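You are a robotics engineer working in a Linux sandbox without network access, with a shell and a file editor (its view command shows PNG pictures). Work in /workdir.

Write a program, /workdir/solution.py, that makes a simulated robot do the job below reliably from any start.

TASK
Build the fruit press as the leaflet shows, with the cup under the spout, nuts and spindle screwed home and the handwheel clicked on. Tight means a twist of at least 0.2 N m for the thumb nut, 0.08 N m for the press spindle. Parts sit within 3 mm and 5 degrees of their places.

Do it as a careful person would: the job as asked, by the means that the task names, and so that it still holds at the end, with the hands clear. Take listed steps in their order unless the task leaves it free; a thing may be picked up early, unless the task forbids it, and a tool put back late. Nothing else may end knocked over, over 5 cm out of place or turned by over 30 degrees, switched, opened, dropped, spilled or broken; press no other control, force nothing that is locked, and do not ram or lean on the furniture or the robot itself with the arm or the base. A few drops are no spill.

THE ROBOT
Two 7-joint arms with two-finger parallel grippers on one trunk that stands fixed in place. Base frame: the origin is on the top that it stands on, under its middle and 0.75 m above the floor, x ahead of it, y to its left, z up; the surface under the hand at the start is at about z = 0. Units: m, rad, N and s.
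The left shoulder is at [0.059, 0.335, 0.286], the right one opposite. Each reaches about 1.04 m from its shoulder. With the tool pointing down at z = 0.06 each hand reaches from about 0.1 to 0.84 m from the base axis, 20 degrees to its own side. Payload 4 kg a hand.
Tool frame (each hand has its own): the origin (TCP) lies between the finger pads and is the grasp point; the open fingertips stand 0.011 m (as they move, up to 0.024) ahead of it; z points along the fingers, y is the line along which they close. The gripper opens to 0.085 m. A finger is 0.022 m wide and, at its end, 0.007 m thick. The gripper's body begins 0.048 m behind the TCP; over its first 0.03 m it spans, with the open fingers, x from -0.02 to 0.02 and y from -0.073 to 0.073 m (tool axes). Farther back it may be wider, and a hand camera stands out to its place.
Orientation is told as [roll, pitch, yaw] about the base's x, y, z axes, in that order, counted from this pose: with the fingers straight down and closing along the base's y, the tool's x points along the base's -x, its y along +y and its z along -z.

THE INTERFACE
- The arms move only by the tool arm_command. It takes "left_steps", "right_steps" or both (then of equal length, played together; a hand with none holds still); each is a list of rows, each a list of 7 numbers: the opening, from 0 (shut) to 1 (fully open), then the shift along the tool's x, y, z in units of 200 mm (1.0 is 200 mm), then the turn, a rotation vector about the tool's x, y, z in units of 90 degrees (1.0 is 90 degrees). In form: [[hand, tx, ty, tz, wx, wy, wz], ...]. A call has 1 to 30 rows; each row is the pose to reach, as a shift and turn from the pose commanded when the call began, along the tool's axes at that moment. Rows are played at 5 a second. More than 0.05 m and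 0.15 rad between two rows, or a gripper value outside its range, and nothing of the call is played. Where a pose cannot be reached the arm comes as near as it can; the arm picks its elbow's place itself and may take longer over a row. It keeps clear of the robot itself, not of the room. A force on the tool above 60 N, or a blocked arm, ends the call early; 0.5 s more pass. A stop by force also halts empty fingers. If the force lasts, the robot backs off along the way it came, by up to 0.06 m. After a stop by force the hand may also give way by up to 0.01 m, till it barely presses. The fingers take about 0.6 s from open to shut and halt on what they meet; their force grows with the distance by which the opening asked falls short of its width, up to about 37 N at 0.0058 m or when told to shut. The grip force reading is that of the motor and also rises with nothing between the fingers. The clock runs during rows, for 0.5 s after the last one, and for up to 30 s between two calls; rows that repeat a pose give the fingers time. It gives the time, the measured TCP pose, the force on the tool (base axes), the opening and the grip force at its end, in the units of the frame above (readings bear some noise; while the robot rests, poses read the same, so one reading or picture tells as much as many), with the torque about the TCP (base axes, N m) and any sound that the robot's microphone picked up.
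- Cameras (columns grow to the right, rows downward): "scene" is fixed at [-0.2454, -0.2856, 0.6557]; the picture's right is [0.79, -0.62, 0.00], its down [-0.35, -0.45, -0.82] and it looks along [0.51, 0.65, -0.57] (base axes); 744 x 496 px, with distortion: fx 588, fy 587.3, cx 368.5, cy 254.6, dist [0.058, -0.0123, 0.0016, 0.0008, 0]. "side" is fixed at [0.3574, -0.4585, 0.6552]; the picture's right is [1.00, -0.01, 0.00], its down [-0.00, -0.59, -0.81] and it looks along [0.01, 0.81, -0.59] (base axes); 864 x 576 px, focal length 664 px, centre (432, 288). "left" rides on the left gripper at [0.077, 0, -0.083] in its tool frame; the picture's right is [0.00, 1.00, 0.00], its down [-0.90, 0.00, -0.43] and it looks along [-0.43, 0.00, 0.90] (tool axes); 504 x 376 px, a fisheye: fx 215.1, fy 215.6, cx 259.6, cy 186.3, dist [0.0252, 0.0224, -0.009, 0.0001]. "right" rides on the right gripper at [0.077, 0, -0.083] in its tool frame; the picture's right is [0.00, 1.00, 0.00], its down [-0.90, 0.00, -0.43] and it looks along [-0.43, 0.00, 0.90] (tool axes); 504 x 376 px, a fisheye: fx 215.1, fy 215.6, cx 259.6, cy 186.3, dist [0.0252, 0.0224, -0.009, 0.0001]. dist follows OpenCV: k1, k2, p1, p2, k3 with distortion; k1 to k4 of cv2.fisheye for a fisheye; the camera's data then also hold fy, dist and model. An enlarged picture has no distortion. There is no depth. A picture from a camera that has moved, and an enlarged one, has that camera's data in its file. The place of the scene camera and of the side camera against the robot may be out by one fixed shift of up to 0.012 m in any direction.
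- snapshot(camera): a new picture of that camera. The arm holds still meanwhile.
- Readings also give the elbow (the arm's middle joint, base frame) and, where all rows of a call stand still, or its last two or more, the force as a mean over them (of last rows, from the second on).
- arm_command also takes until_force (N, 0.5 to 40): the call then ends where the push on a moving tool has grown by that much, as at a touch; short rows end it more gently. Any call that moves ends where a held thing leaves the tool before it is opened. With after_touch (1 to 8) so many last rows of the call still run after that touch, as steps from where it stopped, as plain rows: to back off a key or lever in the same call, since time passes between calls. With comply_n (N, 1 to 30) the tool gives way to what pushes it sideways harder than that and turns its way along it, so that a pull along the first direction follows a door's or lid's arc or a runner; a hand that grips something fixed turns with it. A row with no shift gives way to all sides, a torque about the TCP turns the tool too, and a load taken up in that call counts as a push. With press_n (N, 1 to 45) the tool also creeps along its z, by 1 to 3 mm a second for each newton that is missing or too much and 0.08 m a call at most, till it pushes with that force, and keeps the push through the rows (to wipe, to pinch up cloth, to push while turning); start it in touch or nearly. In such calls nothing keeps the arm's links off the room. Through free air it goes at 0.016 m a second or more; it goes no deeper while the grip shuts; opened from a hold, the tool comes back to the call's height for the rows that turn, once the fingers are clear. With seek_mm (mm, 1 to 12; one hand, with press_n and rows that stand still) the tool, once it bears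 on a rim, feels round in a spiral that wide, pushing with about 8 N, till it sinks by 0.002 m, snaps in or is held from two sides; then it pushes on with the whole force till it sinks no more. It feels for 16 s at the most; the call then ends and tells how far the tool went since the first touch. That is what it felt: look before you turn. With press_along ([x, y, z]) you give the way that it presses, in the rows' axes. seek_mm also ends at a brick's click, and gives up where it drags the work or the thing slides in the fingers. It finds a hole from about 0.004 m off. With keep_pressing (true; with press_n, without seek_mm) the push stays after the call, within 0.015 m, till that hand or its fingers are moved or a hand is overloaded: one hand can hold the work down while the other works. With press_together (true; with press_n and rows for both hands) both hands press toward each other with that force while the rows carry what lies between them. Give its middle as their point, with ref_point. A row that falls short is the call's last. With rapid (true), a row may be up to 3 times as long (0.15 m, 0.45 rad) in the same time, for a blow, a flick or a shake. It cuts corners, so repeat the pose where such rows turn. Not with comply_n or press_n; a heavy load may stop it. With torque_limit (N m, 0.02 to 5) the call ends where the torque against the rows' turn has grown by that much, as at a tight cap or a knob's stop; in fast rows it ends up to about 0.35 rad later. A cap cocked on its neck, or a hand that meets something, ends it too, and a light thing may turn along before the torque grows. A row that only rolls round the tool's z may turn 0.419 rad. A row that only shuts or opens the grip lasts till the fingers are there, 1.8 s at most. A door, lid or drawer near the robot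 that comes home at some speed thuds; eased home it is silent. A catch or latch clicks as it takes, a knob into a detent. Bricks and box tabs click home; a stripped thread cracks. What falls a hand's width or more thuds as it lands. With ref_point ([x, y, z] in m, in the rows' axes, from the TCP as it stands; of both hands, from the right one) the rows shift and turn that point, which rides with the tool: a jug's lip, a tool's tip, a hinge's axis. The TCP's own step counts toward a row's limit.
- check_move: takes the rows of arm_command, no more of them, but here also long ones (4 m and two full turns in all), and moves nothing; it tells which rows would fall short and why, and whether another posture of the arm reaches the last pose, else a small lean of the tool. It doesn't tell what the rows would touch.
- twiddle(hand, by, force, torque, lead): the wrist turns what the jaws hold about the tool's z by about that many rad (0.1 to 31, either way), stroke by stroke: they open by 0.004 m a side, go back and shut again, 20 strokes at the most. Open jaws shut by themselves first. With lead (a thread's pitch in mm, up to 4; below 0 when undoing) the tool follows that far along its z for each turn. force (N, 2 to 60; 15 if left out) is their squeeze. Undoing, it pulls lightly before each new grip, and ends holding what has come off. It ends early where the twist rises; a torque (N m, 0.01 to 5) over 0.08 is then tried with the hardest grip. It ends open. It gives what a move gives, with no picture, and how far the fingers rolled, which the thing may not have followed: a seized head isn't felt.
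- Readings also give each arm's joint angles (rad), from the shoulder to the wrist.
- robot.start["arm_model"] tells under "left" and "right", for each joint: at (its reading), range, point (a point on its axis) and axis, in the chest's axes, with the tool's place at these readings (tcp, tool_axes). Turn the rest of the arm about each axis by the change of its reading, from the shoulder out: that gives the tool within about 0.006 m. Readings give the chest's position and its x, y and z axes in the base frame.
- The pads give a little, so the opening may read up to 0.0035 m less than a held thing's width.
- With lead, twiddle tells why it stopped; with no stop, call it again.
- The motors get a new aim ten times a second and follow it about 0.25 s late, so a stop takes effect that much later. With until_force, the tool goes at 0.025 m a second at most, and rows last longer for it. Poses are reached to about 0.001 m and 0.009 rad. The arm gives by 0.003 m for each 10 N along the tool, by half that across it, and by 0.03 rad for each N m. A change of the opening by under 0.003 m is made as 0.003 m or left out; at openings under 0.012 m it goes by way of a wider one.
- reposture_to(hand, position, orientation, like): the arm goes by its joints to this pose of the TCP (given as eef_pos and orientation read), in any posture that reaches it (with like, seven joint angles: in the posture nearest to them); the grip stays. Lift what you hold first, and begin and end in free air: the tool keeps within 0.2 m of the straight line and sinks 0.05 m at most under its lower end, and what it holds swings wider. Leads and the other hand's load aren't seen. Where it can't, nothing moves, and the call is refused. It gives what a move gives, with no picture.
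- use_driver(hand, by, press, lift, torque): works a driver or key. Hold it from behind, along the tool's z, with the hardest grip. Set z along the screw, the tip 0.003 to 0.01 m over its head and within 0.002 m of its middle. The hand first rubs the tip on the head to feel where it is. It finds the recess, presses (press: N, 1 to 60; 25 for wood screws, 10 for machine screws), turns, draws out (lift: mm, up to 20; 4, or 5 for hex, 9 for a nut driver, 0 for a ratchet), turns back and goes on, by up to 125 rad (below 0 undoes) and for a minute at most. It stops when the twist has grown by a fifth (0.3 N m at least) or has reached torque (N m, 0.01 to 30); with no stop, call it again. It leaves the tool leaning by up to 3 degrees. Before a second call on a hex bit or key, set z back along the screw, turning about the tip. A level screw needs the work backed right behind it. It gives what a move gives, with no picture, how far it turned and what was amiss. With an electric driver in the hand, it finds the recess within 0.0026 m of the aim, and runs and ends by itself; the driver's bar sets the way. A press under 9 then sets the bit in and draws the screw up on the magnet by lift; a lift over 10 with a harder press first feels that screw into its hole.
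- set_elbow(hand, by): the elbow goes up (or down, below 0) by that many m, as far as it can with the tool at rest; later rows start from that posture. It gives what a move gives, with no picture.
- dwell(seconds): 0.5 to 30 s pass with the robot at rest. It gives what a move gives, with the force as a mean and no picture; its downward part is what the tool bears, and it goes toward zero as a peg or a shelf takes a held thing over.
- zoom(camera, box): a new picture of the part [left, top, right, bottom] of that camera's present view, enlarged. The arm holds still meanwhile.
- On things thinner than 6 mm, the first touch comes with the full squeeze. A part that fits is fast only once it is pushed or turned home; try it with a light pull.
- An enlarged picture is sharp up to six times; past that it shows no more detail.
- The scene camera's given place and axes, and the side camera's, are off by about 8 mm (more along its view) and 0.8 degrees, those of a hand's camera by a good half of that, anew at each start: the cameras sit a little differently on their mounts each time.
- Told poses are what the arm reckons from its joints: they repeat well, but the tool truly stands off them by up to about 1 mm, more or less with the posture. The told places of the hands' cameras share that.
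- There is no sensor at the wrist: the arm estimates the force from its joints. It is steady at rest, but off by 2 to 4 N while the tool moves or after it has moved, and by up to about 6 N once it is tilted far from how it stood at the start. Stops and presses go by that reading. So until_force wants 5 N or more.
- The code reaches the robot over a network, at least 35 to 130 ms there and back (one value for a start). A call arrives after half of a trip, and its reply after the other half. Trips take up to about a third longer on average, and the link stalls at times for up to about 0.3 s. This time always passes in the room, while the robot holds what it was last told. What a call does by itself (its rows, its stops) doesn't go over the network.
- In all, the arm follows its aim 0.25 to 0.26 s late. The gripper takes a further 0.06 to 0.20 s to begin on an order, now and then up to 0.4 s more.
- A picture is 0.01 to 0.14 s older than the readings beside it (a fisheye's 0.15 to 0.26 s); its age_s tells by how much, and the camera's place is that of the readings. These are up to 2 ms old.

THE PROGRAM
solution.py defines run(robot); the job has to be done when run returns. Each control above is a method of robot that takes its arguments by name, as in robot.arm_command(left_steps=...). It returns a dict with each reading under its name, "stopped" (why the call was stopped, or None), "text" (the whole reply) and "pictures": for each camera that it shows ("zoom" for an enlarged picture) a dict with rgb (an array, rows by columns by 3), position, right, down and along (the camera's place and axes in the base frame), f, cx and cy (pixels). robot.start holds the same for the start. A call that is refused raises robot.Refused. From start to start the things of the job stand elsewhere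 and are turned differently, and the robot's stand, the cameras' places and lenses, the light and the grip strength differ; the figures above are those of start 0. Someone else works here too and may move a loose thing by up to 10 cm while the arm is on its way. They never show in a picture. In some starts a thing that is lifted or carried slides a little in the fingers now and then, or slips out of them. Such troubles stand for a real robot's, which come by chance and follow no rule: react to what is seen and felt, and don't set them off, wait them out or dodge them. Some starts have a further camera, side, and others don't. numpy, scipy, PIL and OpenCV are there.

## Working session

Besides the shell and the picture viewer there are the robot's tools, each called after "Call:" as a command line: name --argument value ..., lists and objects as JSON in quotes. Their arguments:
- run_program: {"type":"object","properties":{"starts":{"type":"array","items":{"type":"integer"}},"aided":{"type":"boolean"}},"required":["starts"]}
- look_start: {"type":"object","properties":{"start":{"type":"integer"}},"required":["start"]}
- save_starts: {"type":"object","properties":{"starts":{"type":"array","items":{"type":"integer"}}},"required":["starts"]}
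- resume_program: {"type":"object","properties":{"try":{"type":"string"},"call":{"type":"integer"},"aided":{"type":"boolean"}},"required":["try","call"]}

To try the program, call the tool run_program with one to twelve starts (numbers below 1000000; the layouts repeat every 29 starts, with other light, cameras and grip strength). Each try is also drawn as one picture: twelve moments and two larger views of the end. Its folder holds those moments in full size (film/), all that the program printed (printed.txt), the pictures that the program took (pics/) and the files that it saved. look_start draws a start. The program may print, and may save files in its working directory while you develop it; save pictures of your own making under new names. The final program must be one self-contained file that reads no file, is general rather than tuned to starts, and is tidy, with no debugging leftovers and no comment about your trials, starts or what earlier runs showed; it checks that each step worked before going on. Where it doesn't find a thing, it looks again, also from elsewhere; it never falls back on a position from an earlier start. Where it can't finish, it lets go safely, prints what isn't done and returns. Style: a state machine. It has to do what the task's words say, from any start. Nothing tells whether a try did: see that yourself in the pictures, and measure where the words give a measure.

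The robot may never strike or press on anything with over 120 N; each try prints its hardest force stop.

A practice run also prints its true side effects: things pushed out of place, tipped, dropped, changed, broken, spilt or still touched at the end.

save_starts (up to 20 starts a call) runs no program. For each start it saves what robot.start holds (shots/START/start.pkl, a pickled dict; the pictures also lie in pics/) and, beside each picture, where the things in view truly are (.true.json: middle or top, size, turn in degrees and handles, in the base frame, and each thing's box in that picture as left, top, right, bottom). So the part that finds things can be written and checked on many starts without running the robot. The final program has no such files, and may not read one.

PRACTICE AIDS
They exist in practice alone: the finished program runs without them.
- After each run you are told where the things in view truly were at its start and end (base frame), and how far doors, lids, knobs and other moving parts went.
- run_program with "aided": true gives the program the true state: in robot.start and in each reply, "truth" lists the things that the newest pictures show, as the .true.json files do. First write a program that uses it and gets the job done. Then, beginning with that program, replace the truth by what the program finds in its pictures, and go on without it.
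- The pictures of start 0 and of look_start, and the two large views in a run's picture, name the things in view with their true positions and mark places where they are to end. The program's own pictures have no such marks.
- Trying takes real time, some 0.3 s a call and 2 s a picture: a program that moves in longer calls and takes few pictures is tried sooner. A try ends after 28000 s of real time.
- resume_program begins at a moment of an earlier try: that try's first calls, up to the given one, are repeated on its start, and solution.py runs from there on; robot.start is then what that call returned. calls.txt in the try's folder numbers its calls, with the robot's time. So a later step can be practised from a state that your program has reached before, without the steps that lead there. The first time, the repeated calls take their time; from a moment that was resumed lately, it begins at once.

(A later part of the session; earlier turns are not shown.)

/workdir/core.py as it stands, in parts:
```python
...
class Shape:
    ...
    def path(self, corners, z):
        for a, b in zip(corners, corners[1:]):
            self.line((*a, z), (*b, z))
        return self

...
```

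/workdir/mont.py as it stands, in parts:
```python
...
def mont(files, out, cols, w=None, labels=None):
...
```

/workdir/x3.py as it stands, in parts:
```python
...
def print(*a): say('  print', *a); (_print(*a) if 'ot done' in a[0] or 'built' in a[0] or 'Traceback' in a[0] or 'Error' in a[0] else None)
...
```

```bash
cd /workdir; cat src/g_search.py
```

```text
# --------------------------------------------------------------------------------------- search

COARSE, FINE = (6, 4, 3, 2, 1.5, 1, 0.7), (3, 2, 1.5, 1, 0.7)
ANYHOW, ON_TABLE, LOOSE = (6, 6, 6, 10, 10, 10), (8, 8, 0.5, 0.1, 0.1, 6), (3, 3, 2, 3, 3, 3)
LEVEL, STEADY, SEATED = (5, 5, 0.5, 0.1, 0.1, 4), (1.5, 1.5, 0.1, 0.03, 0.03, 1), (3, 3, 0.8, 3, 3, 3)
IN_HAND = (1.5, 1.5, 0.5, 0.8, 0.8, 2.5)
FAINT, CONVINCING, PLAIN = 0.42, 0.55, 0.8


def grid(middle, radius, step):
    """Points on a level disc."""
    ticks = np.arange(-radius, radius + step / 2, step)
    offsets = np.stack(np.meshgrid(ticks, ticks, 0.0), -1).reshape(-1, 3)
    return middle + offsets[norm(offsets, axis=1) <= radius]


def tint_around(shape, views, places, known=()):
    """The share of a shape's tint in the pictures about each place; where known bodies explain it, it counts less."""
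    total, count = np.zeros((2, len(places)))
    for view in views:
        pixels = view.project(places)
        shown = view.inside(pixels, 0)
        if shown.any():
            size = int(min(1.2 * shape.radius * view.scale_at(places[shown].mean(0)), 400)) + 1
            columns, rows = np.int32(pixels[shown]).T
            total[shown] += cv2.blur(view.tinted(*shape.tints) * (1 - 0.7 * view.silhouette(known)), (size, size))[rows, columns]
            count[shown] += 1
    return total / np.maximum(count, 1)


def tint_share(shape, pose, views, others):
    """How much of what the views show of a shape has its tint."""
    points, tinted = apply(pose, shape.inner), []
    for view in views:
        shown = points[view.shows(points) & ~hidden(points, view.eye, [view.gripper, *others])]
        tinted.extend(view.tinted(*shape.tints)[tuple(np.int32(view.project(shown)).T[::-1])])
    return (sum(tinted) + 1.5) / (len(tinted) + 3)


def judge(kind, pose, views, doubt, reaches, others, plane=np.eye(4)):
    """Fits a thing to the views; returns how well they show it by its edges and its tint, and its pose.

    Grey things mirror other tints. An underside has few edges, and so has to fit better.
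    """
    shape = kind.shape
    views = [view for view in views if view.shows(apply(pose, shape.inner)).sum() > 10]
    if not views:
        return 0.0, pose
    pose, share = fit(shape, pose, views, doubt, reaches, others, plane)
    tinted = tint_share(shape, pose, views, others) / (0.5 if "grey" in shape.tints else 0.75)
    return share * np.sqrt(min(tinted, 1)) - 0.06 * (pose[2, 2] < -0.5 and not kind.reversible), pose


def exposure(shape, pose, views, others):
    """How much of a shape the views have in sight."""
    points = apply(pose, shape.edges[::3, :3])
    return np.any([view.shows(points) & ~hidden(points, view.eye, [view.gripper, *others]) for view in views], 0).mean()


def crowding(shape, pose, views, others):
    """How much of what the views show right round a shape is neither the table nor a known thing."""
    strange = []
    for view in views:
        if view.shows(apply(pose, shape.centre)):
            gaps = cv2.distanceTransform(np.uint8(~view.silhouette([(shape, pose)])), cv2.DIST_L2, 3) / view.scale_at(pose[:3, 3])
            strange.extend(~view.tinted("wood", "oak")[(abs(gaps - 7) < 3) & ~view.silhouette([view.gripper, *others])])
    return sum(strange) / max(len(strange), 1)


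def likely_poses(shape, views, places, attitudes, slack, apart, most=6):
    """The few places and attitudes, no two alike, at which the views best show a shape's edges."""
    if not len(places):
        return []
    attitudes, shortlist, found = np.array(attitudes), [], []
    for k, support in enumerate(edge_support(shape, views, places, attitudes @ shift(*-shape.centre), slack)):
        shortlist += [(support[at], k, at) for at in np.argsort(-support)[:20 + 2000 // len(attitudes)] if support[at] > 0.4]
    for _, k, at in sorted(shortlist, reverse=True):
        if all(norm(places[at] - place) > apart or (attitudes[k] * attitude).sum() < 2 + 2 * np.cos(np.radians(25)) for place, attitude in found):
            found.append((places[at], attitudes[k]))
            if len(found) == most:
                break
    return [shift(*place) @ attitude @ shift(*-shape.centre) for place, attitude in found]


def poses_near(kind, pose, views, plane, spread):
    """Likely poses of a thing that has shifted by up to the spread and turned a little within a plane."""
    axes, shape = frame(axes=plane[:3, :3]), kind.shape
    spins = kind.symmetry == ROUND and abs(pose[:3, 2] @ plane[:3, 2]) > 0.99
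    angles = [0] if spins else np.linspace(-24, 24, 2 * int(shape.radius / 6) + 3)
    attitudes = [axes @ turn("z", angle) @ axes.T @ frame(axes=pose[:3, :3]) for angle in angles]
    step = 1 + spread / 42
    return likely_poses(shape, views, apply(pose, shape.centre) + apply(axes, grid(0, spread, step)), attitudes, 0.9 * step, 2.7 * step)


def slack_for(shape):
    """How coarsely (mm) the table may be searched for a shape."""
    return float(np.clip(shape.radius / 18, 2.2, 9))


def on_map(view, image, z):
    """A picture, as it falls on the map's cells at a height; 0 outside it."""
    lens = np.array([[view.focal, 0, view.middle[0]], [0, view.focal, view.middle[1]], [0, 0, 1]])
    cells = np.array([[0, MAP_CELL, MAP_ORIGIN[0]], [MAP_CELL, 0, MAP_ORIGIN[1]], [0, 0, z], [0, 0, 1]])
    return cv2.warpPerspective(np.uint8(image), lens @ inv(view.camera)[:3] @ cells, MAP_SIZE[::-1], flags=cv2.INTER_NEAREST | cv2.WARP_INVERSE_MAP)


class Table:
    """What is known of the table: the things on it, its walls, and the heights of whatever else stands there."""

    ROBOT_ROWS, TALLEST = int((140 - MAP_ORIGIN[0]) / MAP_CELL), 160

    def __init__(self):
        self.things, self.lost, self.refuted = [], [], []
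        self.corner, self.wood = np.zeros(2), np.zeros(MAP_SIZE, int)
        self.clutter = np.full(MAP_SIZE, 260, np.float32)
        self.clutter[:self.ROBOT_ROWS] = 0

    def all(self, kind):
        return [thing for thing in self.things if thing.kind is kind]

    def around(self, thing, pose):
        """The other bodies that are near a thing, if it stands at a pose with all that it carries."""
        change, middle = pose @ inv(thing.pose), apply(pose, thing.kind.shape.centre)
        others = [Thing(other.kind, change @ other.pose) if other.rides_on(thing) else other for other in self.things if other is not thing]
        near = [other.body for other in others if norm((other.middle - middle)[:2]) < other.kind.shape.radius + thing.kind.shape.radius + 60]
        return [*near, (CLAMP, shift()), (COLUMNS, shift())]

    def move(self, thing, pose):
        change = pose @ inv(thing.pose)
        for other in self.things:
            if other is thing or other.rides_on(thing):
                other.pose = change @ other.pose

    def put(self, thing, pose, on=None):
        self.lost.remove(thing)
        self.things.append(thing)
        thing.pose, thing.on = pose, on

    def lose(self, thing):
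        self.things.remove(thing)
        self.lost.append(thing)
        thing.on = None

    def refute(self, thing):
        self.refuted.append(Thing(thing.kind, thing.pose))

    def heights(self, without=()):
        return np.maximum(self.clutter, height_map([(CLAMP, shift()), *(thing.body for thing in self.things if thing not in without)]))

    def find_walls(self, views):
        """The walls stand where the wood ends, ahead and on the left."""
        self.wood += sum(np.array([0, -1, 1])[on_map(view, 1 + view.tinted("wood"), 0)] for view in views)
        cells = np.argwhere(cv2.morphologyEx(np.uint8(self.wood > 0), cv2.MORPH_OPEN, np.ones((15, 15))))
        if len(cells):
            self.corner = MAP_ORIGIN + MAP_CELL * cells.max(0) - 5

    def find_leaflets(self, views):
        """A leaflet stands where no view shows wood within its footprint, and some show wood before and beside it."""
        bare = functools.reduce(np.maximum, (on_map(view, view.tinted("wood"), 0) for view in views))
        pattern = np.ones((50, 190), np.float32)
        pattern[10:, 10:-10] = -0.7
        scores = cv2.filter2D(np.float32(bare), -1, pattern / (pattern > 0).sum(), anchor=(95, 10), borderType=cv2.BORDER_CONSTANT)
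        scores[cells_of(self.corner - 120)[0]:] = 0
        while scores.max() > 0.55:
            row, column = np.unravel_index(scores.argmax(), MAP_SIZE)
            scores[:, max(column - 170, 0):column + 170] = 0
            self.things.append(Thing(LEAFLET, shift(*MAP_ORIGIN + MAP_CELL * np.array([row - 1, column]))))

    def map_clutter(self, views):
        """Keeps as clutter the space through which no view sees the table or a known thing."""
        beyond, bodies = np.ones(MAP_SIZE, bool), [thing.body for thing in self.things]
        beyond[tuple(slice(cell) for cell in cells_of(self.corner - 10))] = False
        verdicts = []
        for view in views:
            pixels = np.stack(np.meshgrid(*map(np.arange, view.rgb.shape[1::-1])), -1)
            rays = np.dstack([(pixels - view.middle) / view.focal, np.ones(pixels.shape[:2])]) @ view.camera[:3, :3].T
            ground = view.eye - rays * view.eye[2] / rays[..., 2:]
            clear = view.tinted("wood") | beyond[cells_of(ground)] | ndimage.maximum_filter(view.silhouette(bodies), 15)
            verdicts.append((1 + clear) * ~view.silhouette([view.gripper]))
        self.clutter[:] = 0
        for z in range(10, self.TALLEST + 1, 10):
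            taken = functools.reduce(np.maximum, (on_map(view, verdict, z) for view, verdict in zip(views, verdicts))) == 1
            self.clutter[cv2.morphologyEx(np.uint8(taken), cv2.MORPH_OPEN, np.ones((3, 3))) > 0] = z + 10 if z < self.TALLEST else 2 * z
        self.clutter[:self.ROBOT_ROWS] = 0

    def match(self, thing, views, doubt, reaches, plane=np.eye(4), spread=21.0, lookalikes=False, leaning=False, slides=()):
        """How well the views show a thing at or near its known pose, and where; its lookalikes, a lean and some slides may be tried too."""
        def rate(pose, reaches, doubt=doubt):
            return judge(thing.kind, pose, views, doubt, reaches, self.around(thing, pose), plane)

        def better(match, rivals, margin=0.04, toll=0.0):
            """A rival has to be better by a margin, and by a toll for each mm and degree that it is farther off."""
            return max([match, *rivals], key=lambda rival: rival[0] - margin * (rival is not match) - toll * sum(thing.distance_from(rival[1])))

        match = rate(thing.pose, reaches)
        if match[0] < PLAIN or (slides and not thing.is_at(match[1], 1.5, 1.5)):
            guesses = [shift(*slide) @ thing.pose for slide in slides] + poses_near(thing.kind, thing.pose, views, plane, spread)
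            match = better(match, [rate(pose, FINE) for pose in guesses], toll=0.17 / spread)
        if match[0] < PLAIN and leaning:
            match = better(match, [rate(thing.pose @ turn(axis, lean), COARSE, ANYHOW) for axis in "xy" for lean in (10, -10)], margin=0.15)
        return better(match, [rate(match[1] @ change, COARSE) for change in thing.kind.lookalikes if lookalikes])

    def rate(self, thing, poses, views, doubt, slack):
        """Pairs of merit and pose for some guesses at where a lost thing is."""
        found, reaches = [], [reach for reach in (14, 8, 5, 3, 2) if reach < 2.5 * slack]
        for pose in poses:
            others = self.around(thing, pose)
            merit, pose = judge(thing.kind, pose, views, doubt, reaches, others)
            points = apply(pose, thing.kind.shape.inner)
            buried = np.any([points[:, 2] < -2, *(shape.distances(apply(inv(at), points)) < -2 for shape, at in others)], 0).mean()
            merit *= min(exposure(thing.kind.shape, pose, views, others) / 0.7, 1)
            found.append((merit - buried - 0.35 * crowding(thing.kind.shape, pose, views, others), pose))
        return found

    def search_table(self, thing, rests, views, middle, radius):
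        """Where a thing may lie on the table within a radius."""
        kind, shape, found = thing.kind, thing.kind.shape, []
        slack, taken = slack_for(shape), height_map([other.body for other in self.things])
        for rest in rests:
            lying = kind.resting(rest)
            places = grid(np.r_[middle[:2], apply(lying, shape.centre)[2]], radius, 1.3 * slack)
            places = places[(taken[cells_of(places)] == 0) & (places[:, :2] < self.corner - 15).all(1)]
            fill = (height_map([(shape, lying)])[cells_of(grid(0, 0.68 * shape.radius, 2))] > 0).mean()
            places = places[tint_around(shape, views, places) > 0.45 * fill]
            period = 360 / kind.symmetry if abs(rest[2, 2]) > 0.99 else 360
            yaws = np.linspace(0, period, int(np.radians(period) * shape.radius / (2.4 * slack)) + 1, endpoint=False)
            poses = likely_poses(shape, views, places, [turn("z", yaw) @ rest for yaw in yaws], slack, 7 * slack)
            found += self.rate(thing, poses, views, ON_TABLE, slack)
        return found

    def search_scans(self, thing, rests, scans):
        """Where a thing may lie on the table; a match counts by how well the other lookouts bear it out."""
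        shape, found = thing.kind.shape, []
        matches = [match for views in scans for match in self.search_table(thing, rests, views, (340, views[0].eye[1]), 420)]
        for merit, pose in sorted(matches, key=itemgetter(0), reverse=True)[:12]:
            others = self.around(thing, pose)
            merits = [self.rate(thing, [pose], views, ON_TABLE, slack_for(shape))[0][0] for views in scans if exposure(shape, pose, views, others) > 0.7]
            found.append(((merit + np.median(merits + [merit / 2] * (len(merits) < 2))) / 2, pose))
        return found

    def search_above(self, thing, views, middle, radius):
        """Where a thing may lie, in any attitude, on or against other things within a radius."""
        kind, shape = thing.kind, thing.kind.shape
        slack = float(np.clip(shape.radius / 12, 2.4, 8))
        places = np.concatenate([grid(np.r_[middle[:2], z], radius, 1.4 * slack) for z in np.arange(4, 230, 1.4 * slack)])
        tops = ndimage.maximum_filter(self.heights(), int(2 * shape.radius / MAP_CELL))[cells_of(places)]
        places = places[(tops > 0) & (places[:, 2] < tops + 0.7 * shape.radius)]
        attitudes = [attitude for attitude in attitudes_of(np.degrees(2.6 * slack / shape.radius), 360 / kind.symmetry)
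                     if attitude[2, 2] > -0.1 or not kind.reversible]
        tints = tint_around(shape, views, places, [other.body for other in self.things if other.kind.shape.tints == shape.tints])
        best = np.argsort(-tints)[:int(1e7 / len(attitudes))]
        places = places[best[tints[best] > 0.1]]
        matches = self.rate(thing, likely_poses(shape, views, places, attitudes, slack, 3 * slack, 20), views, ANYHOW, slack)
        again = [pose @ change for _, pose in sorted(matches, key=itemgetter(0))[-3:] for change in (np.eye(4), *kind.lookalikes)]
        return matches + self.rate(thing, again, views, ANYHOW, 3)

    def trust(self, thing, match):
        """A match counts for less far from both the stand and the thing's last place, and each time that it was refuted."""
        merit, pose = match
        remote = sum(max(min(norm((pose - known.pose)[:2, 3]) for known in (thing, stand)) - 400, 0) for stand in self.all(STAND))
        return merit - remote / 1500 - 0.12 * sum(other.kind is thing.kind and other.is_at(pose, 8, 20) for other in self.refuted)

    def adopt(self, thing, matches):
        """Gives a lost thing the pose of its best match, if that convinces; returns whether it does."""
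        best = max(matches, key=lambda match: self.trust(thing, match), default=None)
        if not best or self.trust(thing, best) < CONVINCING:
            return False
        self.put(thing, best[1])
        blots, count = ndimage.label(self.clutter)
        covered = ndimage.mean(ndimage.maximum_filter(height_map([thing.body]) > 0, 21), blots, range(count + 1))
        self.clutter[(covered > 0.7)[blots]] = 0
        return True

    def find(self, thing, views, middle, radius):
        """Looks for a lost thing in some views of one place."""
        matches = self.search_table(thing, thing.kind.rests, views, middle, radius) + self.rate(thing, [thing.pose], views, LOOSE, 3)
        if all(self.trust(thing, match) < PLAIN for match in matches):
            matches += self.search_above(thing, views, middle, radius)
        return self.adopt(thing, matches)

    def review(self, views, middle):
        """Checks the things in sight about a place, fixtures first and then from the top down.

        A fixture that has moved takes along what it carries. Staves that the hoop binds need no check.
        """
        near = [thing for thing in self.things if norm((thing.middle - middle)[:2]) < 130 + thing.kind.shape.radius / 2]
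        for thing in sorted(near, key=lambda thing: (bool(thing.kind.pinches), -thing.bottom)):
            fixture = not thing.kind.pinches
            bound = thing.kind is STAVE and any(hoop.on and hoop.on is thing.on for hoop in self.all(HOOP))
            in_sight = 0 if bound or thing.kind is LEAFLET else exposure(*thing.body, views, self.around(thing, thing.pose))
            if in_sight < 0.35:
                continue
            match = self.match(thing, views, LEVEL if fixture else LOOSE, COARSE, spread=110 if fixture else 4, leaning=not fixture)
            merit, pose = self.trust(thing, match), match[1]
            askew = merit > PLAIN and norm(apply(inv(thing.pose) @ pose, (0, 0, 2 * thing.kind.shape.centre[2]))[:2]) > 5.5
            if fixture:
                if merit > CONVINCING and not thing.is_at(pose, 2.5, 1.5):
                    self.move(thing, pose)
            elif merit > FAINT and not askew and thing.is_at(pose, 8, max(7, 300 / thing.kind.shape.radius)):
                continue
            elif merit > PLAIN:
                thing.pose, thing.on = pose, None
            elif in_sight > 0.7 or not thing.on:
                self.refute(thing)
                self.lose(thing)
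```

```bash
cd /workdir; cat src/h_plan.py; cat x2.py; cat dev/rv.py; ls runs/043_start24/pics | grep -v json | sort -n | tail -90 | tr '\n' ' '
```

```text
# ------------------------------------------------------------------------------------- planning


@dataclass(eq=False)
class Transfer:
    """How one hand takes a part from a source pose to a goal pose; the grip is the tool's pose in the part's frame."""

    cost: float
    side: str
    pinch: Pinch
    grip: np.ndarray
    source: np.ndarray
    goal: np.ndarray
    final: bool = True


class Planner:
    """Chooses hand and grip for a part, with the other arm parked.

    The map errs on the safe side; with daring (mm) the hand may feel its way into that much of it to take the part.
    """

    STEEPEST, BACK_OFF = 64, 30.0
    EASY, DEAREST = 24.0, 60.0

    def __init__(self, table, part, failures=(), daring=0):
        self.table, self.kind, self.source, self.failures, self.daring = table, part.kind, part.pose, failures, daring
        self.space = Space(table.heights(without=[part]), table.corner, dict.fromkeys(SHOULDERS, PARKED))
        self.costs = {}

    def alike(self, pose):
        """The poses that look the same; those of a round part begin with its y axis level."""
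        if self.kind.symmetry == ROUND and abs(pose[2, 2]) < 0.99:
            pose = pose @ turn("z", np.degrees(np.arctan2(pose[2, 1], pose[2, 0])))
        return [pose @ same for same in self.kind.turns]

    def takes(self, pinch, pitch, poses):
        """The poses in which this grip comes from above, with what its lean costs and how deep the fingers may go."""
        found = []
        for pose in poses:
            lean = (pose @ pinch.place @ pointing(0, pitch))[2]
            height = lean[3] - Thing(self.kind, pose).bottom
            if -lean[2] > np.cos(np.radians(self.STEEPEST if height < 100 else 88)) and abs(lean[1]) < 0.6:
                room = height - 11 * abs(lean[0]) - (pinch.opening / 2 + 8) * abs(lean[1]) - 2
                depth = min(pinch.reach, room / -lean[2])
                if depth > -6:
                    found.append((np.arccos(min(-lean[2], 1)) ** 2 * 8 + 12 * abs(lean[1]) + (pinch.reach - depth) / 4, depth, pose))
        return [take for take in found if take[0] < min(cost for cost, _, _ in found) + 1.5]

    def effort(self, side, tool, opening, daring=0):
        """What it costs an arm to bring its hand to a pose from above."""
        key = side, opening, tool.round(1).tobytes()
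        if key not in self.costs:
            skin, cost = hand_skin(opening), 0.0
            for pose, grace in ((tool, daring), (raised(tool @ shift(z=-self.BACK_OFF), 70), 0)):
                found = self.space.around(apply(pose, skin)) + grace > -3 and self.space.reach(side, pose, skin)
                if not found or found[1] + grace < -3:
                    cost = np.inf
                    break
                cost += 0.7 * strain(found[0]) + 0.15 * abs(found[0][6]) + max(10 - found[1] - grace, 0) ** 2 / 8
            self.costs[key] = cost
        return self.costs[key]

    def direct(self, source, goal):
        """The best transfer between two poses, or None."""
        ends, grips, best = (self.alike(source), self.alike(goal)), [], None
        for pinch in self.kind.pinches:
            for pitch in range(-pinch.sweep, pinch.sweep + 1, 12):
                takes = [self.takes(pinch, pitch, poses) for poses in ends]
                depth = min((depth for end in takes for _, depth, _ in end), default=0)
                if all(takes) and self.kind.admits(pinch, pitch, round(depth)):
                    grip = pinch.grip(pitch, depth)
                    sight = (takes[1][0][2] @ grip)[2, :3] @ CAMERA_MOUNT[:3, 3] / norm(CAMERA_MOUNT[:3, 3])
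                    cost = pinch.cost + sum(min(take[0] for take in end) for end in takes) + 8 * max(0.7 - sight, 0)
                    grips.append((cost, pinch, grip, takes))
        for least, pinch, grip, takes in sorted(grips, key=itemgetter(0)):
            for side in SHOULDERS:
                cost, poses = least + 4 * sum(failed.side == side and failed.pinch is pinch for failed in self.failures), []
                for end, daring in zip(takes, (self.daring * (source is self.source), 0)):
                    if cost < (best.cost if best else self.DEAREST):
                        effort, pose = min(((self.effort(side, pose @ grip, pinch.opening, daring), pose) for _, _, pose in end), key=itemgetter(0))
                        cost, poses = cost + effort, [*poses, pose]
                if cost < (best.cost if best else self.DEAREST):
                    best = Transfer(cost, side, pinch, grip, *poses)
        return best

    def best(self, goal):
        """A direct transfer, unless one by way of the table is much easier; without a goal, one to a free spot."""
        if goal is None:
            return self.away()
        direct = self.direct(self.source, goal)
        if direct and direct.cost < self.EASY:
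            return direct
        return min(filter(None, (direct, self.relay(goal))), key=lambda transfer: transfer.cost, default=None)

    def free_spots(self, near, beyond=0):
        """Places on the table with room around them, beyond a distance from a point, near ones first."""
        points = grid(np.r_[near[:2], 0], 450, 15)
        points = points[(points[:, 0] > 170) & (norm(points[:, :2] - near[:2], axis=1) >= beyond)]
        rooms = cv2.distanceTransform(np.uint8(self.space.field[0] > 0), cv2.DIST_L2, 5)[cells_of(points)] * MAP_CELL
        rooms = np.minimum(rooms, (self.table.corner - points[:, :2]).min(1) - 60) - self.kind.shape.radius
        spots = []
        for k in np.argsort(norm(points[:, :2] - near[:2], axis=1) - 5 * rooms.clip(None, 60)):
            if rooms[k] > 12 and all(norm(points[k] - spot) > 90 for spot in spots):
                spots.append(points[k])
        return spots[:8]

    def stops(self, spot):
        """The poses in which the part may rest at a spot."""
        for rest in self.kind.rests:
            level = abs(rest[2, 2]) > 0.99
            for yaw in np.arange(0, 360 / self.kind.symmetry if level else 360, 30 if level else 45):
                yield flat(*spot[:2], yaw) @ self.kind.resting(rest)

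    def aside(self, transfer, hold, near):
        """Where a part that is in the hand can be put down, or None."""
        skin, options = hand_skin(transfer.pinch.opening), []
        for spot in self.free_spots(near):
            for pose in (pose for stop in self.stops(spot) for pose in self.alike(stop)):
                tool = pose @ inv(hold)
                if -tool[2, 2] > np.cos(np.radians(self.STEEPEST + 8)) and apply(tool, skin)[:, 2].min() > 0:
                    options.append((self.effort(transfer.side, tool, transfer.pinch.opening) + 8 * (1 + tool[2, 2]), pose))
            if any(cost < self.EASY for cost, _ in options):
                break
        cost, pose = min(options, key=itemgetter(0), default=(np.inf, None))
        return pose if cost < self.DEAREST else None

    def away(self):
        """A transfer to the nearest other free spot that will do, or None."""
        for spot in self.free_spots(self.source[:3, 3], beyond=120):
            options = [option for option in (self.direct(self.source, stop) for stop in self.stops(spot)) if option]
            if options:
                return replace(min(options, key=lambda option: option.cost), final=False)
        return None

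    def onward(self, stop, spot, goal):
        """What it costs to go on from a stop: to the goal, failing that to a rest nearer to upright than the source."""
        second, nearer = self.direct(stop, goal), self.source[2, 2] + 0.5
        if second or stop[2, 2] > nearer:
            return second.cost if second else self.DEAREST
        return 2 * self.DEAREST if any(self.direct(stop, later) for later in self.stops(spot) if later[2, 2] > nearer) else np.inf

    def relay(self, goal):
        """The first of several transfers by way of the table, or None."""
        options = []
        for spot in self.free_spots((self.source[:3, 3] + goal[:3, 3]) / 2):
            for stop in self.stops(spot):
                onward = self.onward(stop, spot, goal)
                first = onward < np.inf and self.direct(self.source, stop)
                if first:
                    options.append(replace(first, cost=first.cost + onward + 3, final=False))
            if any(option.cost < self.EASY + 6 for option in options):
                break
        return min(options, key=lambda option: option.cost, default=None)


# ---- development logging (not part of the final program)
import pickle, time, os, sys, traceback, warnings
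warnings.filterwarnings('ignore', 'Gimbal')
np.set_printoptions(precision=1, suppress=True, linewidth=220)
LOG = dict(n=0, t=0.0, b=None, calls=0, merits=[])
def say(*a):
    with open('log.txt', 'a') as f: f.write(f"[{LOG['t']:.0f} c{LOG['calls']} cpu{time.process_time():.0f}] " + ' '.join(str(x) for x in a) + '\n')
def show(T): return np.r_[T[:3, 3], np.degrees(Rotation.from_matrix(T[:3, :3]).as_euler('xyz'))]
def diff(A, B):
    d = untwist(inv(A) @ B); return np.r_[d[:3], np.degrees(d[3:])]
def pack(v): return dict(tool=v.tool, gap=v.gap, focal=v.focal, middle=v.middle, side=v.side, png=cv2.imencode('.jpg', v.rgb, [1, 96, cv2.IMWRITE_JPEG_SAMPLING_FACTOR, cv2.IMWRITE_JPEG_SAMPLING_FACTOR_444])[1])
def draw(v, items, others=(), reach=1):
    im = np.ascontiguousarray(v.rgb[..., ::-1]).copy()
    for shape, pose in items:
        m = Matches(v, shape, pose, reach, [*others, v.gripper]); ok = m.agreeing(pose)
        for u, k in zip(v.project(apply(pose, m.points)), ok): cv2.circle(im, tuple(int(a) for a in np.round(u * 16)), 14, (0, 255, 0) if k else (255, 0, 255), -1, cv2.LINE_AA, 4)
    return im
def snapshot_state(b):
    T = b.table.things
    return dict(things=[(t.kind.name, t.pose) for t in T], on=[T.index(t.on) if t.on in T else None for t in T], lost=[(t.kind.name, t.pose) for t in b.table.lost],
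                corner=b.table.corner, err={s: h.lens.error.copy() for s, h in b.hands.items()}, done=[s.done for s in b.steps],
                joints={s: h.joints for s, h in b.hands.items()}, t=LOG['t'], calls=LOG['calls'])
class Spy:
    def __init__(s, robot): s.r = robot; s.start = robot.start; s.Refused = robot.Refused
    def __getattr__(s, name):
        def call(**k):
            LOG['calls'] += 1
            try: r = getattr(s.r, name)(**k)
            except s.r.Refused as e: say('  REFUSED', name, str(e)[:200], np.round(LOG['b'].hand.joints, 2).tolist(), np.round(k.get('like', 0), 2).tolist()); raise
            LOG['t'] = r.get('time_s', LOG['t'])
            if 'truth' in r and name == 'zoom': LOG['truth'] = r['truth']
            if 'seek_mm' in k: say('  SEEK')
            if r.get('stopped') or r.get('heard'): say('  stop', name, (r.get('stopped') or '')[:110], 'heard', r.get('heard'))
            return r
        return call
_zoom = Hand.zoom
def zoom(s, box):
    v = _zoom(s, box); v.side = s.side; v.n = LOG['n'] = LOG['n'] + 1; LOG['last'] = v
    with open('views.pkl', 'ab') as f: pickle.dump(dict(pack(v), n=v.n, state=snapshot_state(LOG['b']), truth=LOG.pop('truth', None)), f)
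    return v
Hand.zoom = zoom
_match = Table.match
def match(s, thing, views, doubt, *a, **k):
    LOG['merits'] = []; r = _match(s, thing, views, doubt, *a, **k); v = views[-1]; m = LOG['merits']
    what = 'many' if len(views) > 1 else 'base' if doubt is STEADY else 'held' if doubt is IN_HAND else 'measure'
    say(f'  v{v.n}', what, thing.kind.name, 'OK' if r[0] > CONVINCING else 'FAIL', '%.2f' % r[0], '(%.2f %.2f of %d)' % (m[0], max(m[1:]), len(m) - 1) if m[1:] else '', 'd', diff(thing.pose, r[1]), '->', show(r[1]))
    if len(views) == 1: cv2.imwrite(f'v{v.n:03d}.jpg', draw(v, [(thing.kind.shape, r[1])], s.around(thing, r[1])))
    return r
Table.match = match
_judge = judge
def judge(*a, **k):
    r = _judge(*a, **k); LOG['merits'].append(r[0]); return r
_adopt = Table.adopt
def adopt(s, thing, matches):
    r = _adopt(s, thing, matches); m = sorted(matches, key=lambda m: -m[0])
    say('  adopt', r, thing.kind.name, *(('%.2f' % m[0][0], show(m[0][1]), 'next', ['%.2f' % k for k, p in m if norm(p[:3, 3] - m[0][1][:3, 3]) > 15][:2]) if m else ()))
    return r
Table.adopt = adopt
_review = Table.review
def review(s, views, p): say('  views', [v.n for v in views]); return _review(s, views, p)
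Table.review = review
def wrap_state(name):
    f = getattr(Builder, name)
    def g(s):
        say(name.upper(), s.step.name if s.step else '', s.hand.side, s.doubts[0] if name == 'review' else '')
        try: r = f(s)
        except Exception as e: say('  EXC', type(e).__name__, e); raise
        if name == 'choose' and r is State.APPROACH:
            t = s.transfer; lean = lambda P: round(np.degrees(np.arccos(min(1, -(P @ t.grip)[2, 2]))))
            say('  plan', s.step.name.replace(' ', '_'), s.part.kind.name, t.side, 'cost %.1f' % t.cost, 'w', t.pinch.width, 'lean', lean(t.source), lean(t.goal), '' if t.final else 'RELAY', show(t.source), show(t.goal))
        if name == 'calibrate': say('  lens', *[h.lens.error * [1, 1, 1, 1e3, 1e3, 1e3] for h in s.hands.values()], show(s.stand.pose), s.table.corner, np.round(LOG['merits'][-4:], 2).tolist())
        if name in ('take_stock', 'search'): pickle.dump(dict(snapshot_state(s), clutter=s.table.clutter.astype(np.uint16), lens={k: h.lens.data for k, h in s.hands.items()}), open(f'table{LOG["n"]}.pkl', 'wb'))
        return r
    setattr(Builder, name, g)
for _s in State: wrap_state(_s.name.lower())
def run(robot):
    b = LOG['b'] = Builder(Spy(robot))
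    try: b.run()
    except Exception: say(traceback.format_exc()); print(traceback.format_exc()[-600:])
    say('END', *[f'\n    {t.kind.name} {show(t.pose)}' for t in b.table.things])
"""helpers for looking at logged runs"""
import sys,pickle,glob,os; sys.path.insert(0,'/workdir'); sys.path.insert(0,'/workdir/dev')
from core import *
from mont import mont
np.set_printoptions(precision=2,suppress=True,linewidth=200)
K={k.name:k for k in (STAND,LEAFLET,RACK,HOLDER,CUP,PAN,STAVE,HOOP,PLUNGER,YOKE,NUT,SPINDLE,WHEEL)}
def folder(r): return r if os.path.isdir(r) else sorted(glob.glob(f'/workdir/runs/*{r}'))[-1]
def show(T): return np.r_[T[:3,3],np.degrees(Rotation.from_matrix(T[:3,:3]).as_euler('xyz'))]
class Run:
    def __init__(s,r):
        s.dir=folder(r); s.raw={}
        with open(s.dir+'/views.pkl','rb') as f:
            while True:
                try: d=pickle.load(f); s.raw[d['n']]=d
                except EOFError: break
        s.tables={int(os.path.basename(f)[5:-4]):pickle.load(open(f,'rb')) for f in glob.glob(s.dir+'/table*.pkl')}
        t=s.tables[min(s.tables)]; s.L={h:Lens(t['lens'][h]) for h in t['lens']}
        for h in s.L: s.L[h].error=t['err'][h]
    def view(s,n):
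        d=s.raw[n]; v=View.__new__(View); v.tool,v.gap,v.focal,v.middle,v.lens=d['tool'],d['gap'],d['focal'],d['middle'],s.L[d['side']]; v.rgb=cv2.imdecode(d['png'],1); v.side=d['side']; return v
    def table(s,n=None):
        t=s.tables[max([k for k in s.tables if n is None or k<=n] or [min(s.tables)])] if n else s.tables[min(s.tables)]
        st=s.raw[n]['state'] if n else t; tb=Table(); tb.things=[Thing(K[k],p) for k,p in st['things']]; tb.corner=t['corner']; tb.lost=[Thing(K[k],p) for k,p in st.get('lost',[])]; [setattr(a,'on',tb.things[i]) for a,i in zip(tb.things,st.get('on',[])) if i is not None]; tb.clutter=t['clutter'].astype(np.float32); return tb
PAL=np.uint8([dict(wood=(120,170,210),oak=(30,80,150),grey=(160,160,160),green=(40,140,40),red=(0,0,220),brass=(0,220,220),blue=(220,60,0))[t[0]] for t in TINTS])
def tintpic(v): return PAL[v.tints]
def bgr(v): return np.ascontiguousarray(v.rgb[...,::-1])
def draw(v,items,others=(),reach=1):
    im=bgr(v).copy()
    for shape,pose in items:
        oth=[o for o in [*others,*items,v.gripper] if o[1] is not pose]
        m=Matches(v,shape,pose,reach,oth); ok=m.agreeing(pose)
        for u,k in zip(v.project(apply(pose,m.points)),ok): cv2.circle(im,tuple(int(a) for a in np.round(u*16)),14,(0,255,0) if k else (255,0,255),-1,cv2.LINE_AA,4)
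    return im
if __name__=='__main__':
    # rv.py RUN n n n ... : logged overlays (or raw views); prefix t for tints
    R=Run(sys.argv[1]); ims=[]
    for a in sys.argv[2:]:
        n=int(a.lstrip('tr')); f=f'{R.dir}/v{n:03d}.jpg'
        ims.append(tintpic(R.view(n)) if a[0]=='t' else cv2.imread(f) if os.path.exists(f) and a[0]!='r' else bgr(R.view(n)))
    mont(ims,'/workdir/tmp/m.png',min(len(ims),3 if len(ims)<10 else 4),None if len(ims)<10 else 378,sys.argv[2:])
def mappic(tb):
    h=height_map([t.body for t in tb.things]); c=tb.clutter
    im=np.zeros((*MAP_SIZE,3),np.uint8); im[...,1]=np.where(h>0,70+h*.7,0).clip(0,255); im[...,2]=np.where(c>0,70+c,0).clip(0,255); im[...,0]=(c>200)*200
    r,q=cells_of(tb.corner); im[r]=255; im[:,q]=255
    return im[::-1,::-1][20:370,30:780].copy()
955_zoom.png 956_zoom.png 957_zoom.png 960_zoom.png 961_zoom.png 962_zoom.png 963_zoom.png 964_zoom.png 965_zoom.png 968_zoom.png 969_zoom.png 970_zoom.png 971_zoom.png 972_zoom.png 973_zoom.png 977_zoom.png 980_zoom.png 982_zoom.png 986_zoom.png 988_zoom.png 990_zoom.png 993_zoom.png 995_zoom.png 997_zoom.png 1000_zoom.png 1002_zoom.png 1008_zoom.png 1022_zoom.png 1024_zoom.png 1028_zoom.png 1031_zoom.png 1033_zoom.png 1039_zoom.png 1044_zoom.png 1048_zoom.png 1051_zoom.png 1057_zoom.png 1063_zoom.png 1066_zoom.png 1073_zoom.png 1080_zoom.png 1086_zoom.png 1097_zoom.png 1100_zoom.png 1102_zoom.png 1107_zoom.png 1110_zoom.png 1112_zoom.png 1116_zoom.png 1117_zoom.png 1118_zoom.png 1119_zoom.png 1120_zoom.png 1121_zoom.png 1123_zoom.png 1124_zoom.png 1125_zoom.png 1126_zoom.png 1127_zoom.png 1128_zoom.png 1133_zoom.png 1134_zoom.png 1135_zoom.png 1136_zoom.png 1137_zoom.png 1138_zoom.png 1141_zoom.png 1142_zoom.png 1143_zoom.png 1144_zoom.png 1145_zoom.png 1146_zoom.png 1149_zoom.png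 1150_zoom.png 1151_zoom.png 1152_zoom.png 1153_zoom.png 1154_zoom.png 1158_zoom.png 1161_zoom.png 1164_zoom.png 1167_zoom.png 1169_zoom.png 1171_zoom.png 1174_zoom.png 1176_zoom.png 1178_zoom.png 1182_zoom.png 1185_zoom.png 1190_zoom.png 
```

```bash
cd /workdir; cat mont.py; cat > dev/pv.py <<'E'
"""pv.py RUN call call ... : pictures of a run by call number (a-b ranges) -> tmp/m.png"""
import sys,glob,os,cv2; sys.path.insert(0,'/workdir')
from mont import mont
d=sorted(glob.glob(f'/workdir/runs/*{sys.argv[1]}'))[-1]
z=[int(l.split()[0]) for l in open(d+'/calls.txt') if l.strip().endswith('zoom')]
p=sorted(glob.glob(d+'/pics/*_zoom.png'),key=lambda f:int(os.path.basename(f).split('_')[0]))
assert len(z)==len(p),(len(z),len(p))
m=dict(zip(z,p)); cs=[]
for a in sys.argv[2:]:
    lo,hi=(map(int,a.split('-')) if '-' in a else (int(a),int(a))); cs+=[c for c in z if lo<=c<=hi]
print(cs)
mont([cv2.imread(m[c]) for c in cs],'/workdir/tmp/m.png',min(len(cs),3 if len(cs)<10 else 4),None if len(cs)<10 else 378,[str(c) for c in cs])
E
sed -n '790,829p' runs/043_start24/calls.txt | tr '\n' ';'; python3 dev/pv.py 043_start24 785-822
```

```text
import sys, cv2, numpy as np
def mont(files, out, cols, w=None, labels=None):
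    ims=[cv2.imread(f) if isinstance(f,str) else f for f in files]
    if w: ims=[cv2.resize(i,(w,int(round(i.shape[0]*w/i.shape[1]))),interpolation=cv2.INTER_AREA if i.shape[1]>w else cv2.INTER_CUBIC) for i in ims]
    H=max(i.shape[0] for i in ims); W=max(i.shape[1] for i in ims)
    rows=(len(ims)+cols-1)//cols
    M=np.zeros((rows*H,cols*W,3),np.uint8)
    for k,i in enumerate(ims):
        r,c=divmod(k,cols); M[r*H:r*H+i.shape[0],c*W:c*W+i.shape[1]]=i
        if labels: cv2.putText(M,str(labels[k]),(c*W+3,r*H+16),0,0.5,(0,255,255),1)
    cv2.imwrite(out,M)
if __name__=='__main__':
    mont(sys.argv[4:],sys.argv[1],int(sys.argv[2]),int(sys.argv[3]) or None,[f.split('/')[-1][:-4] for f in sys.argv[4:]])
790 1575.5 s arm_command;791 1575.6 s zoom;792 1576.9 s arm_command;793 1578.1 s arm_command;794 1579.3 s arm_command;795 1580.5 s arm_command;796 1581.8 s arm_command;797 1584.2 s arm_command;798 1585.8 s arm_command;799 1587.9 s arm_command;800 1589.8 s arm_command;801 1591.9 s arm_command;802 1596.7 s reposture_to;803 1601.3 s reposture_to;804 1603.1 s arm_command;805 1603.2 s zoom;806 1608.2 s reposture_to;807 1612.7 s reposture_to;808 1617.7 s reposture_to;809 1622.4 s reposture_to;810 1622.5 s zoom;811 1629.8 s reposture_to;812 1629.9 s zoom;813 1651.9 s reposture_to;814 1654.9 s reposture_to;815 1655.0 s zoom;816 1655.2 s zoom;817 1655.3 s zoom;818 1655.4 s zoom;819 1655.5 s zoom;820 1655.6 s zoom;821 1658.5 s reposture_to;822 1658.5 s zoom;823 1658.7 s zoom;824 1658.8 s zoom;825 1658.9 s zoom;826 1659.0 s zoom;827 1659.2 s zoom;828 1661.4 s reposture_to;829 1663.5 s reposture_to;[787, 791, 805, 810, 812, 815, 816, 817, 818, 819, 820, 822]
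```

View /workdir/tmp/m.png

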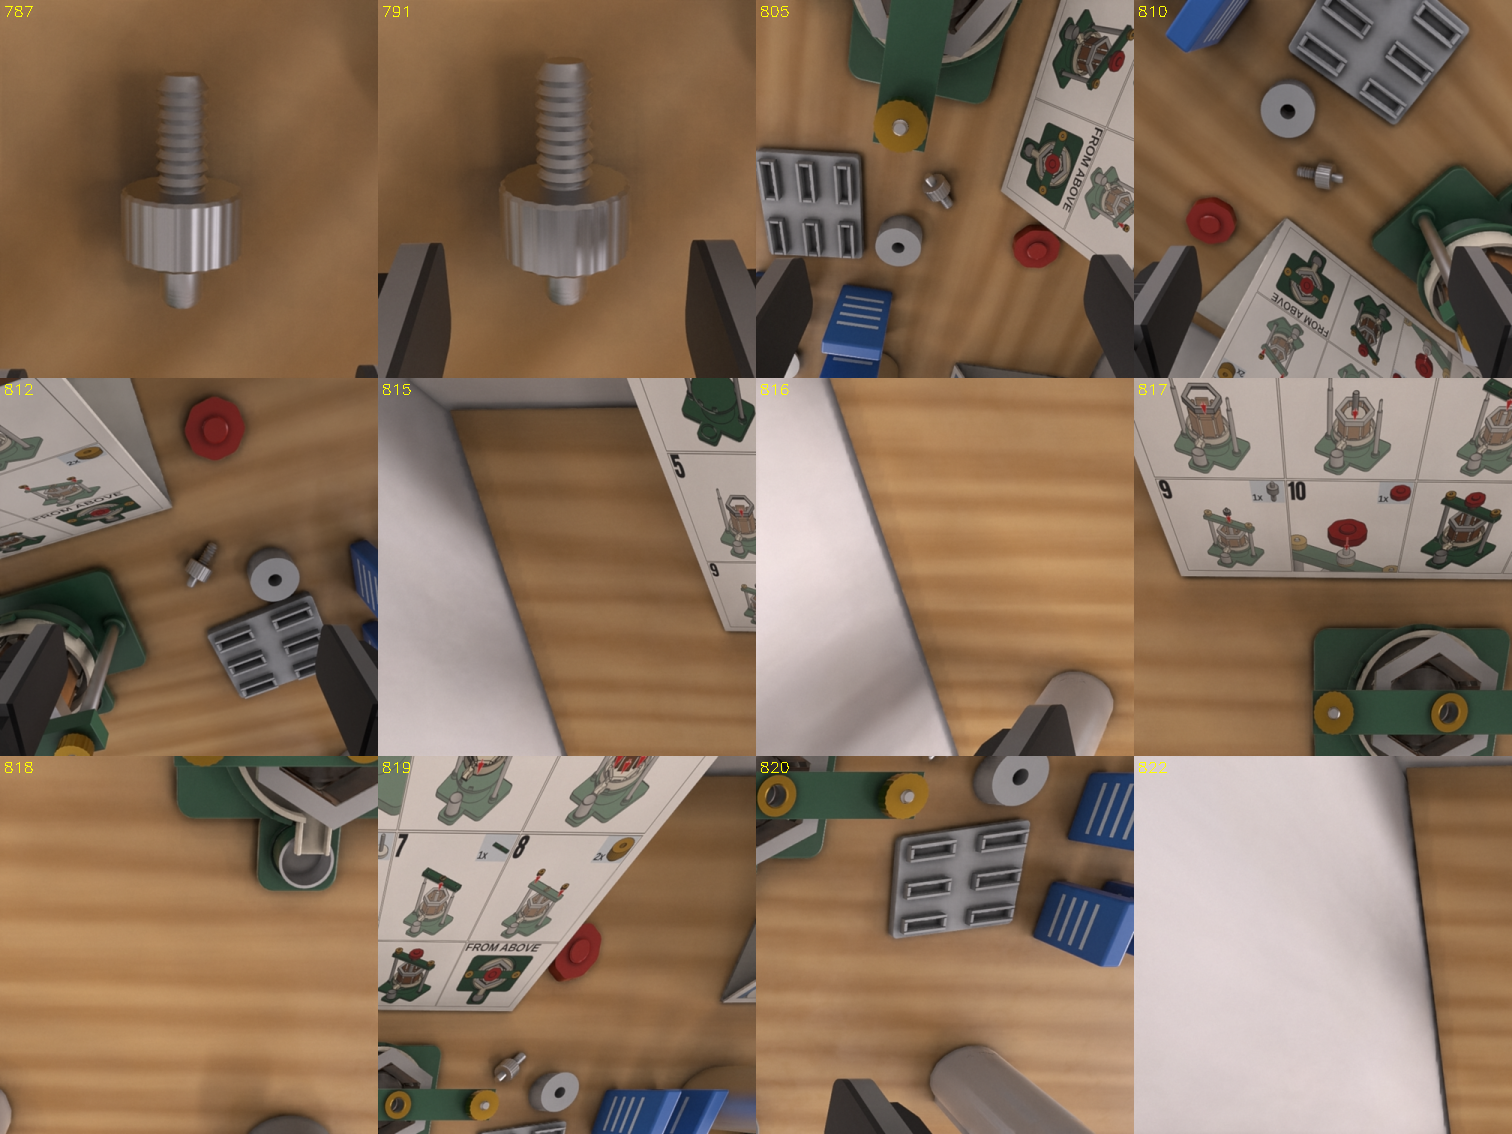

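```bash
cd /workdir; python3 dev/pv.py 043_start24 860 864 915 918 920 937 939 945 959 967 969 975 993 999 1002 1008 1015 1021 1032 1035
```

```text
[860, 864, 915, 918, 920, 937, 939, 945, 959, 967, 969, 975, 993, 999, 1002, 1008, 1015, 1021, 1032, 1035]
```

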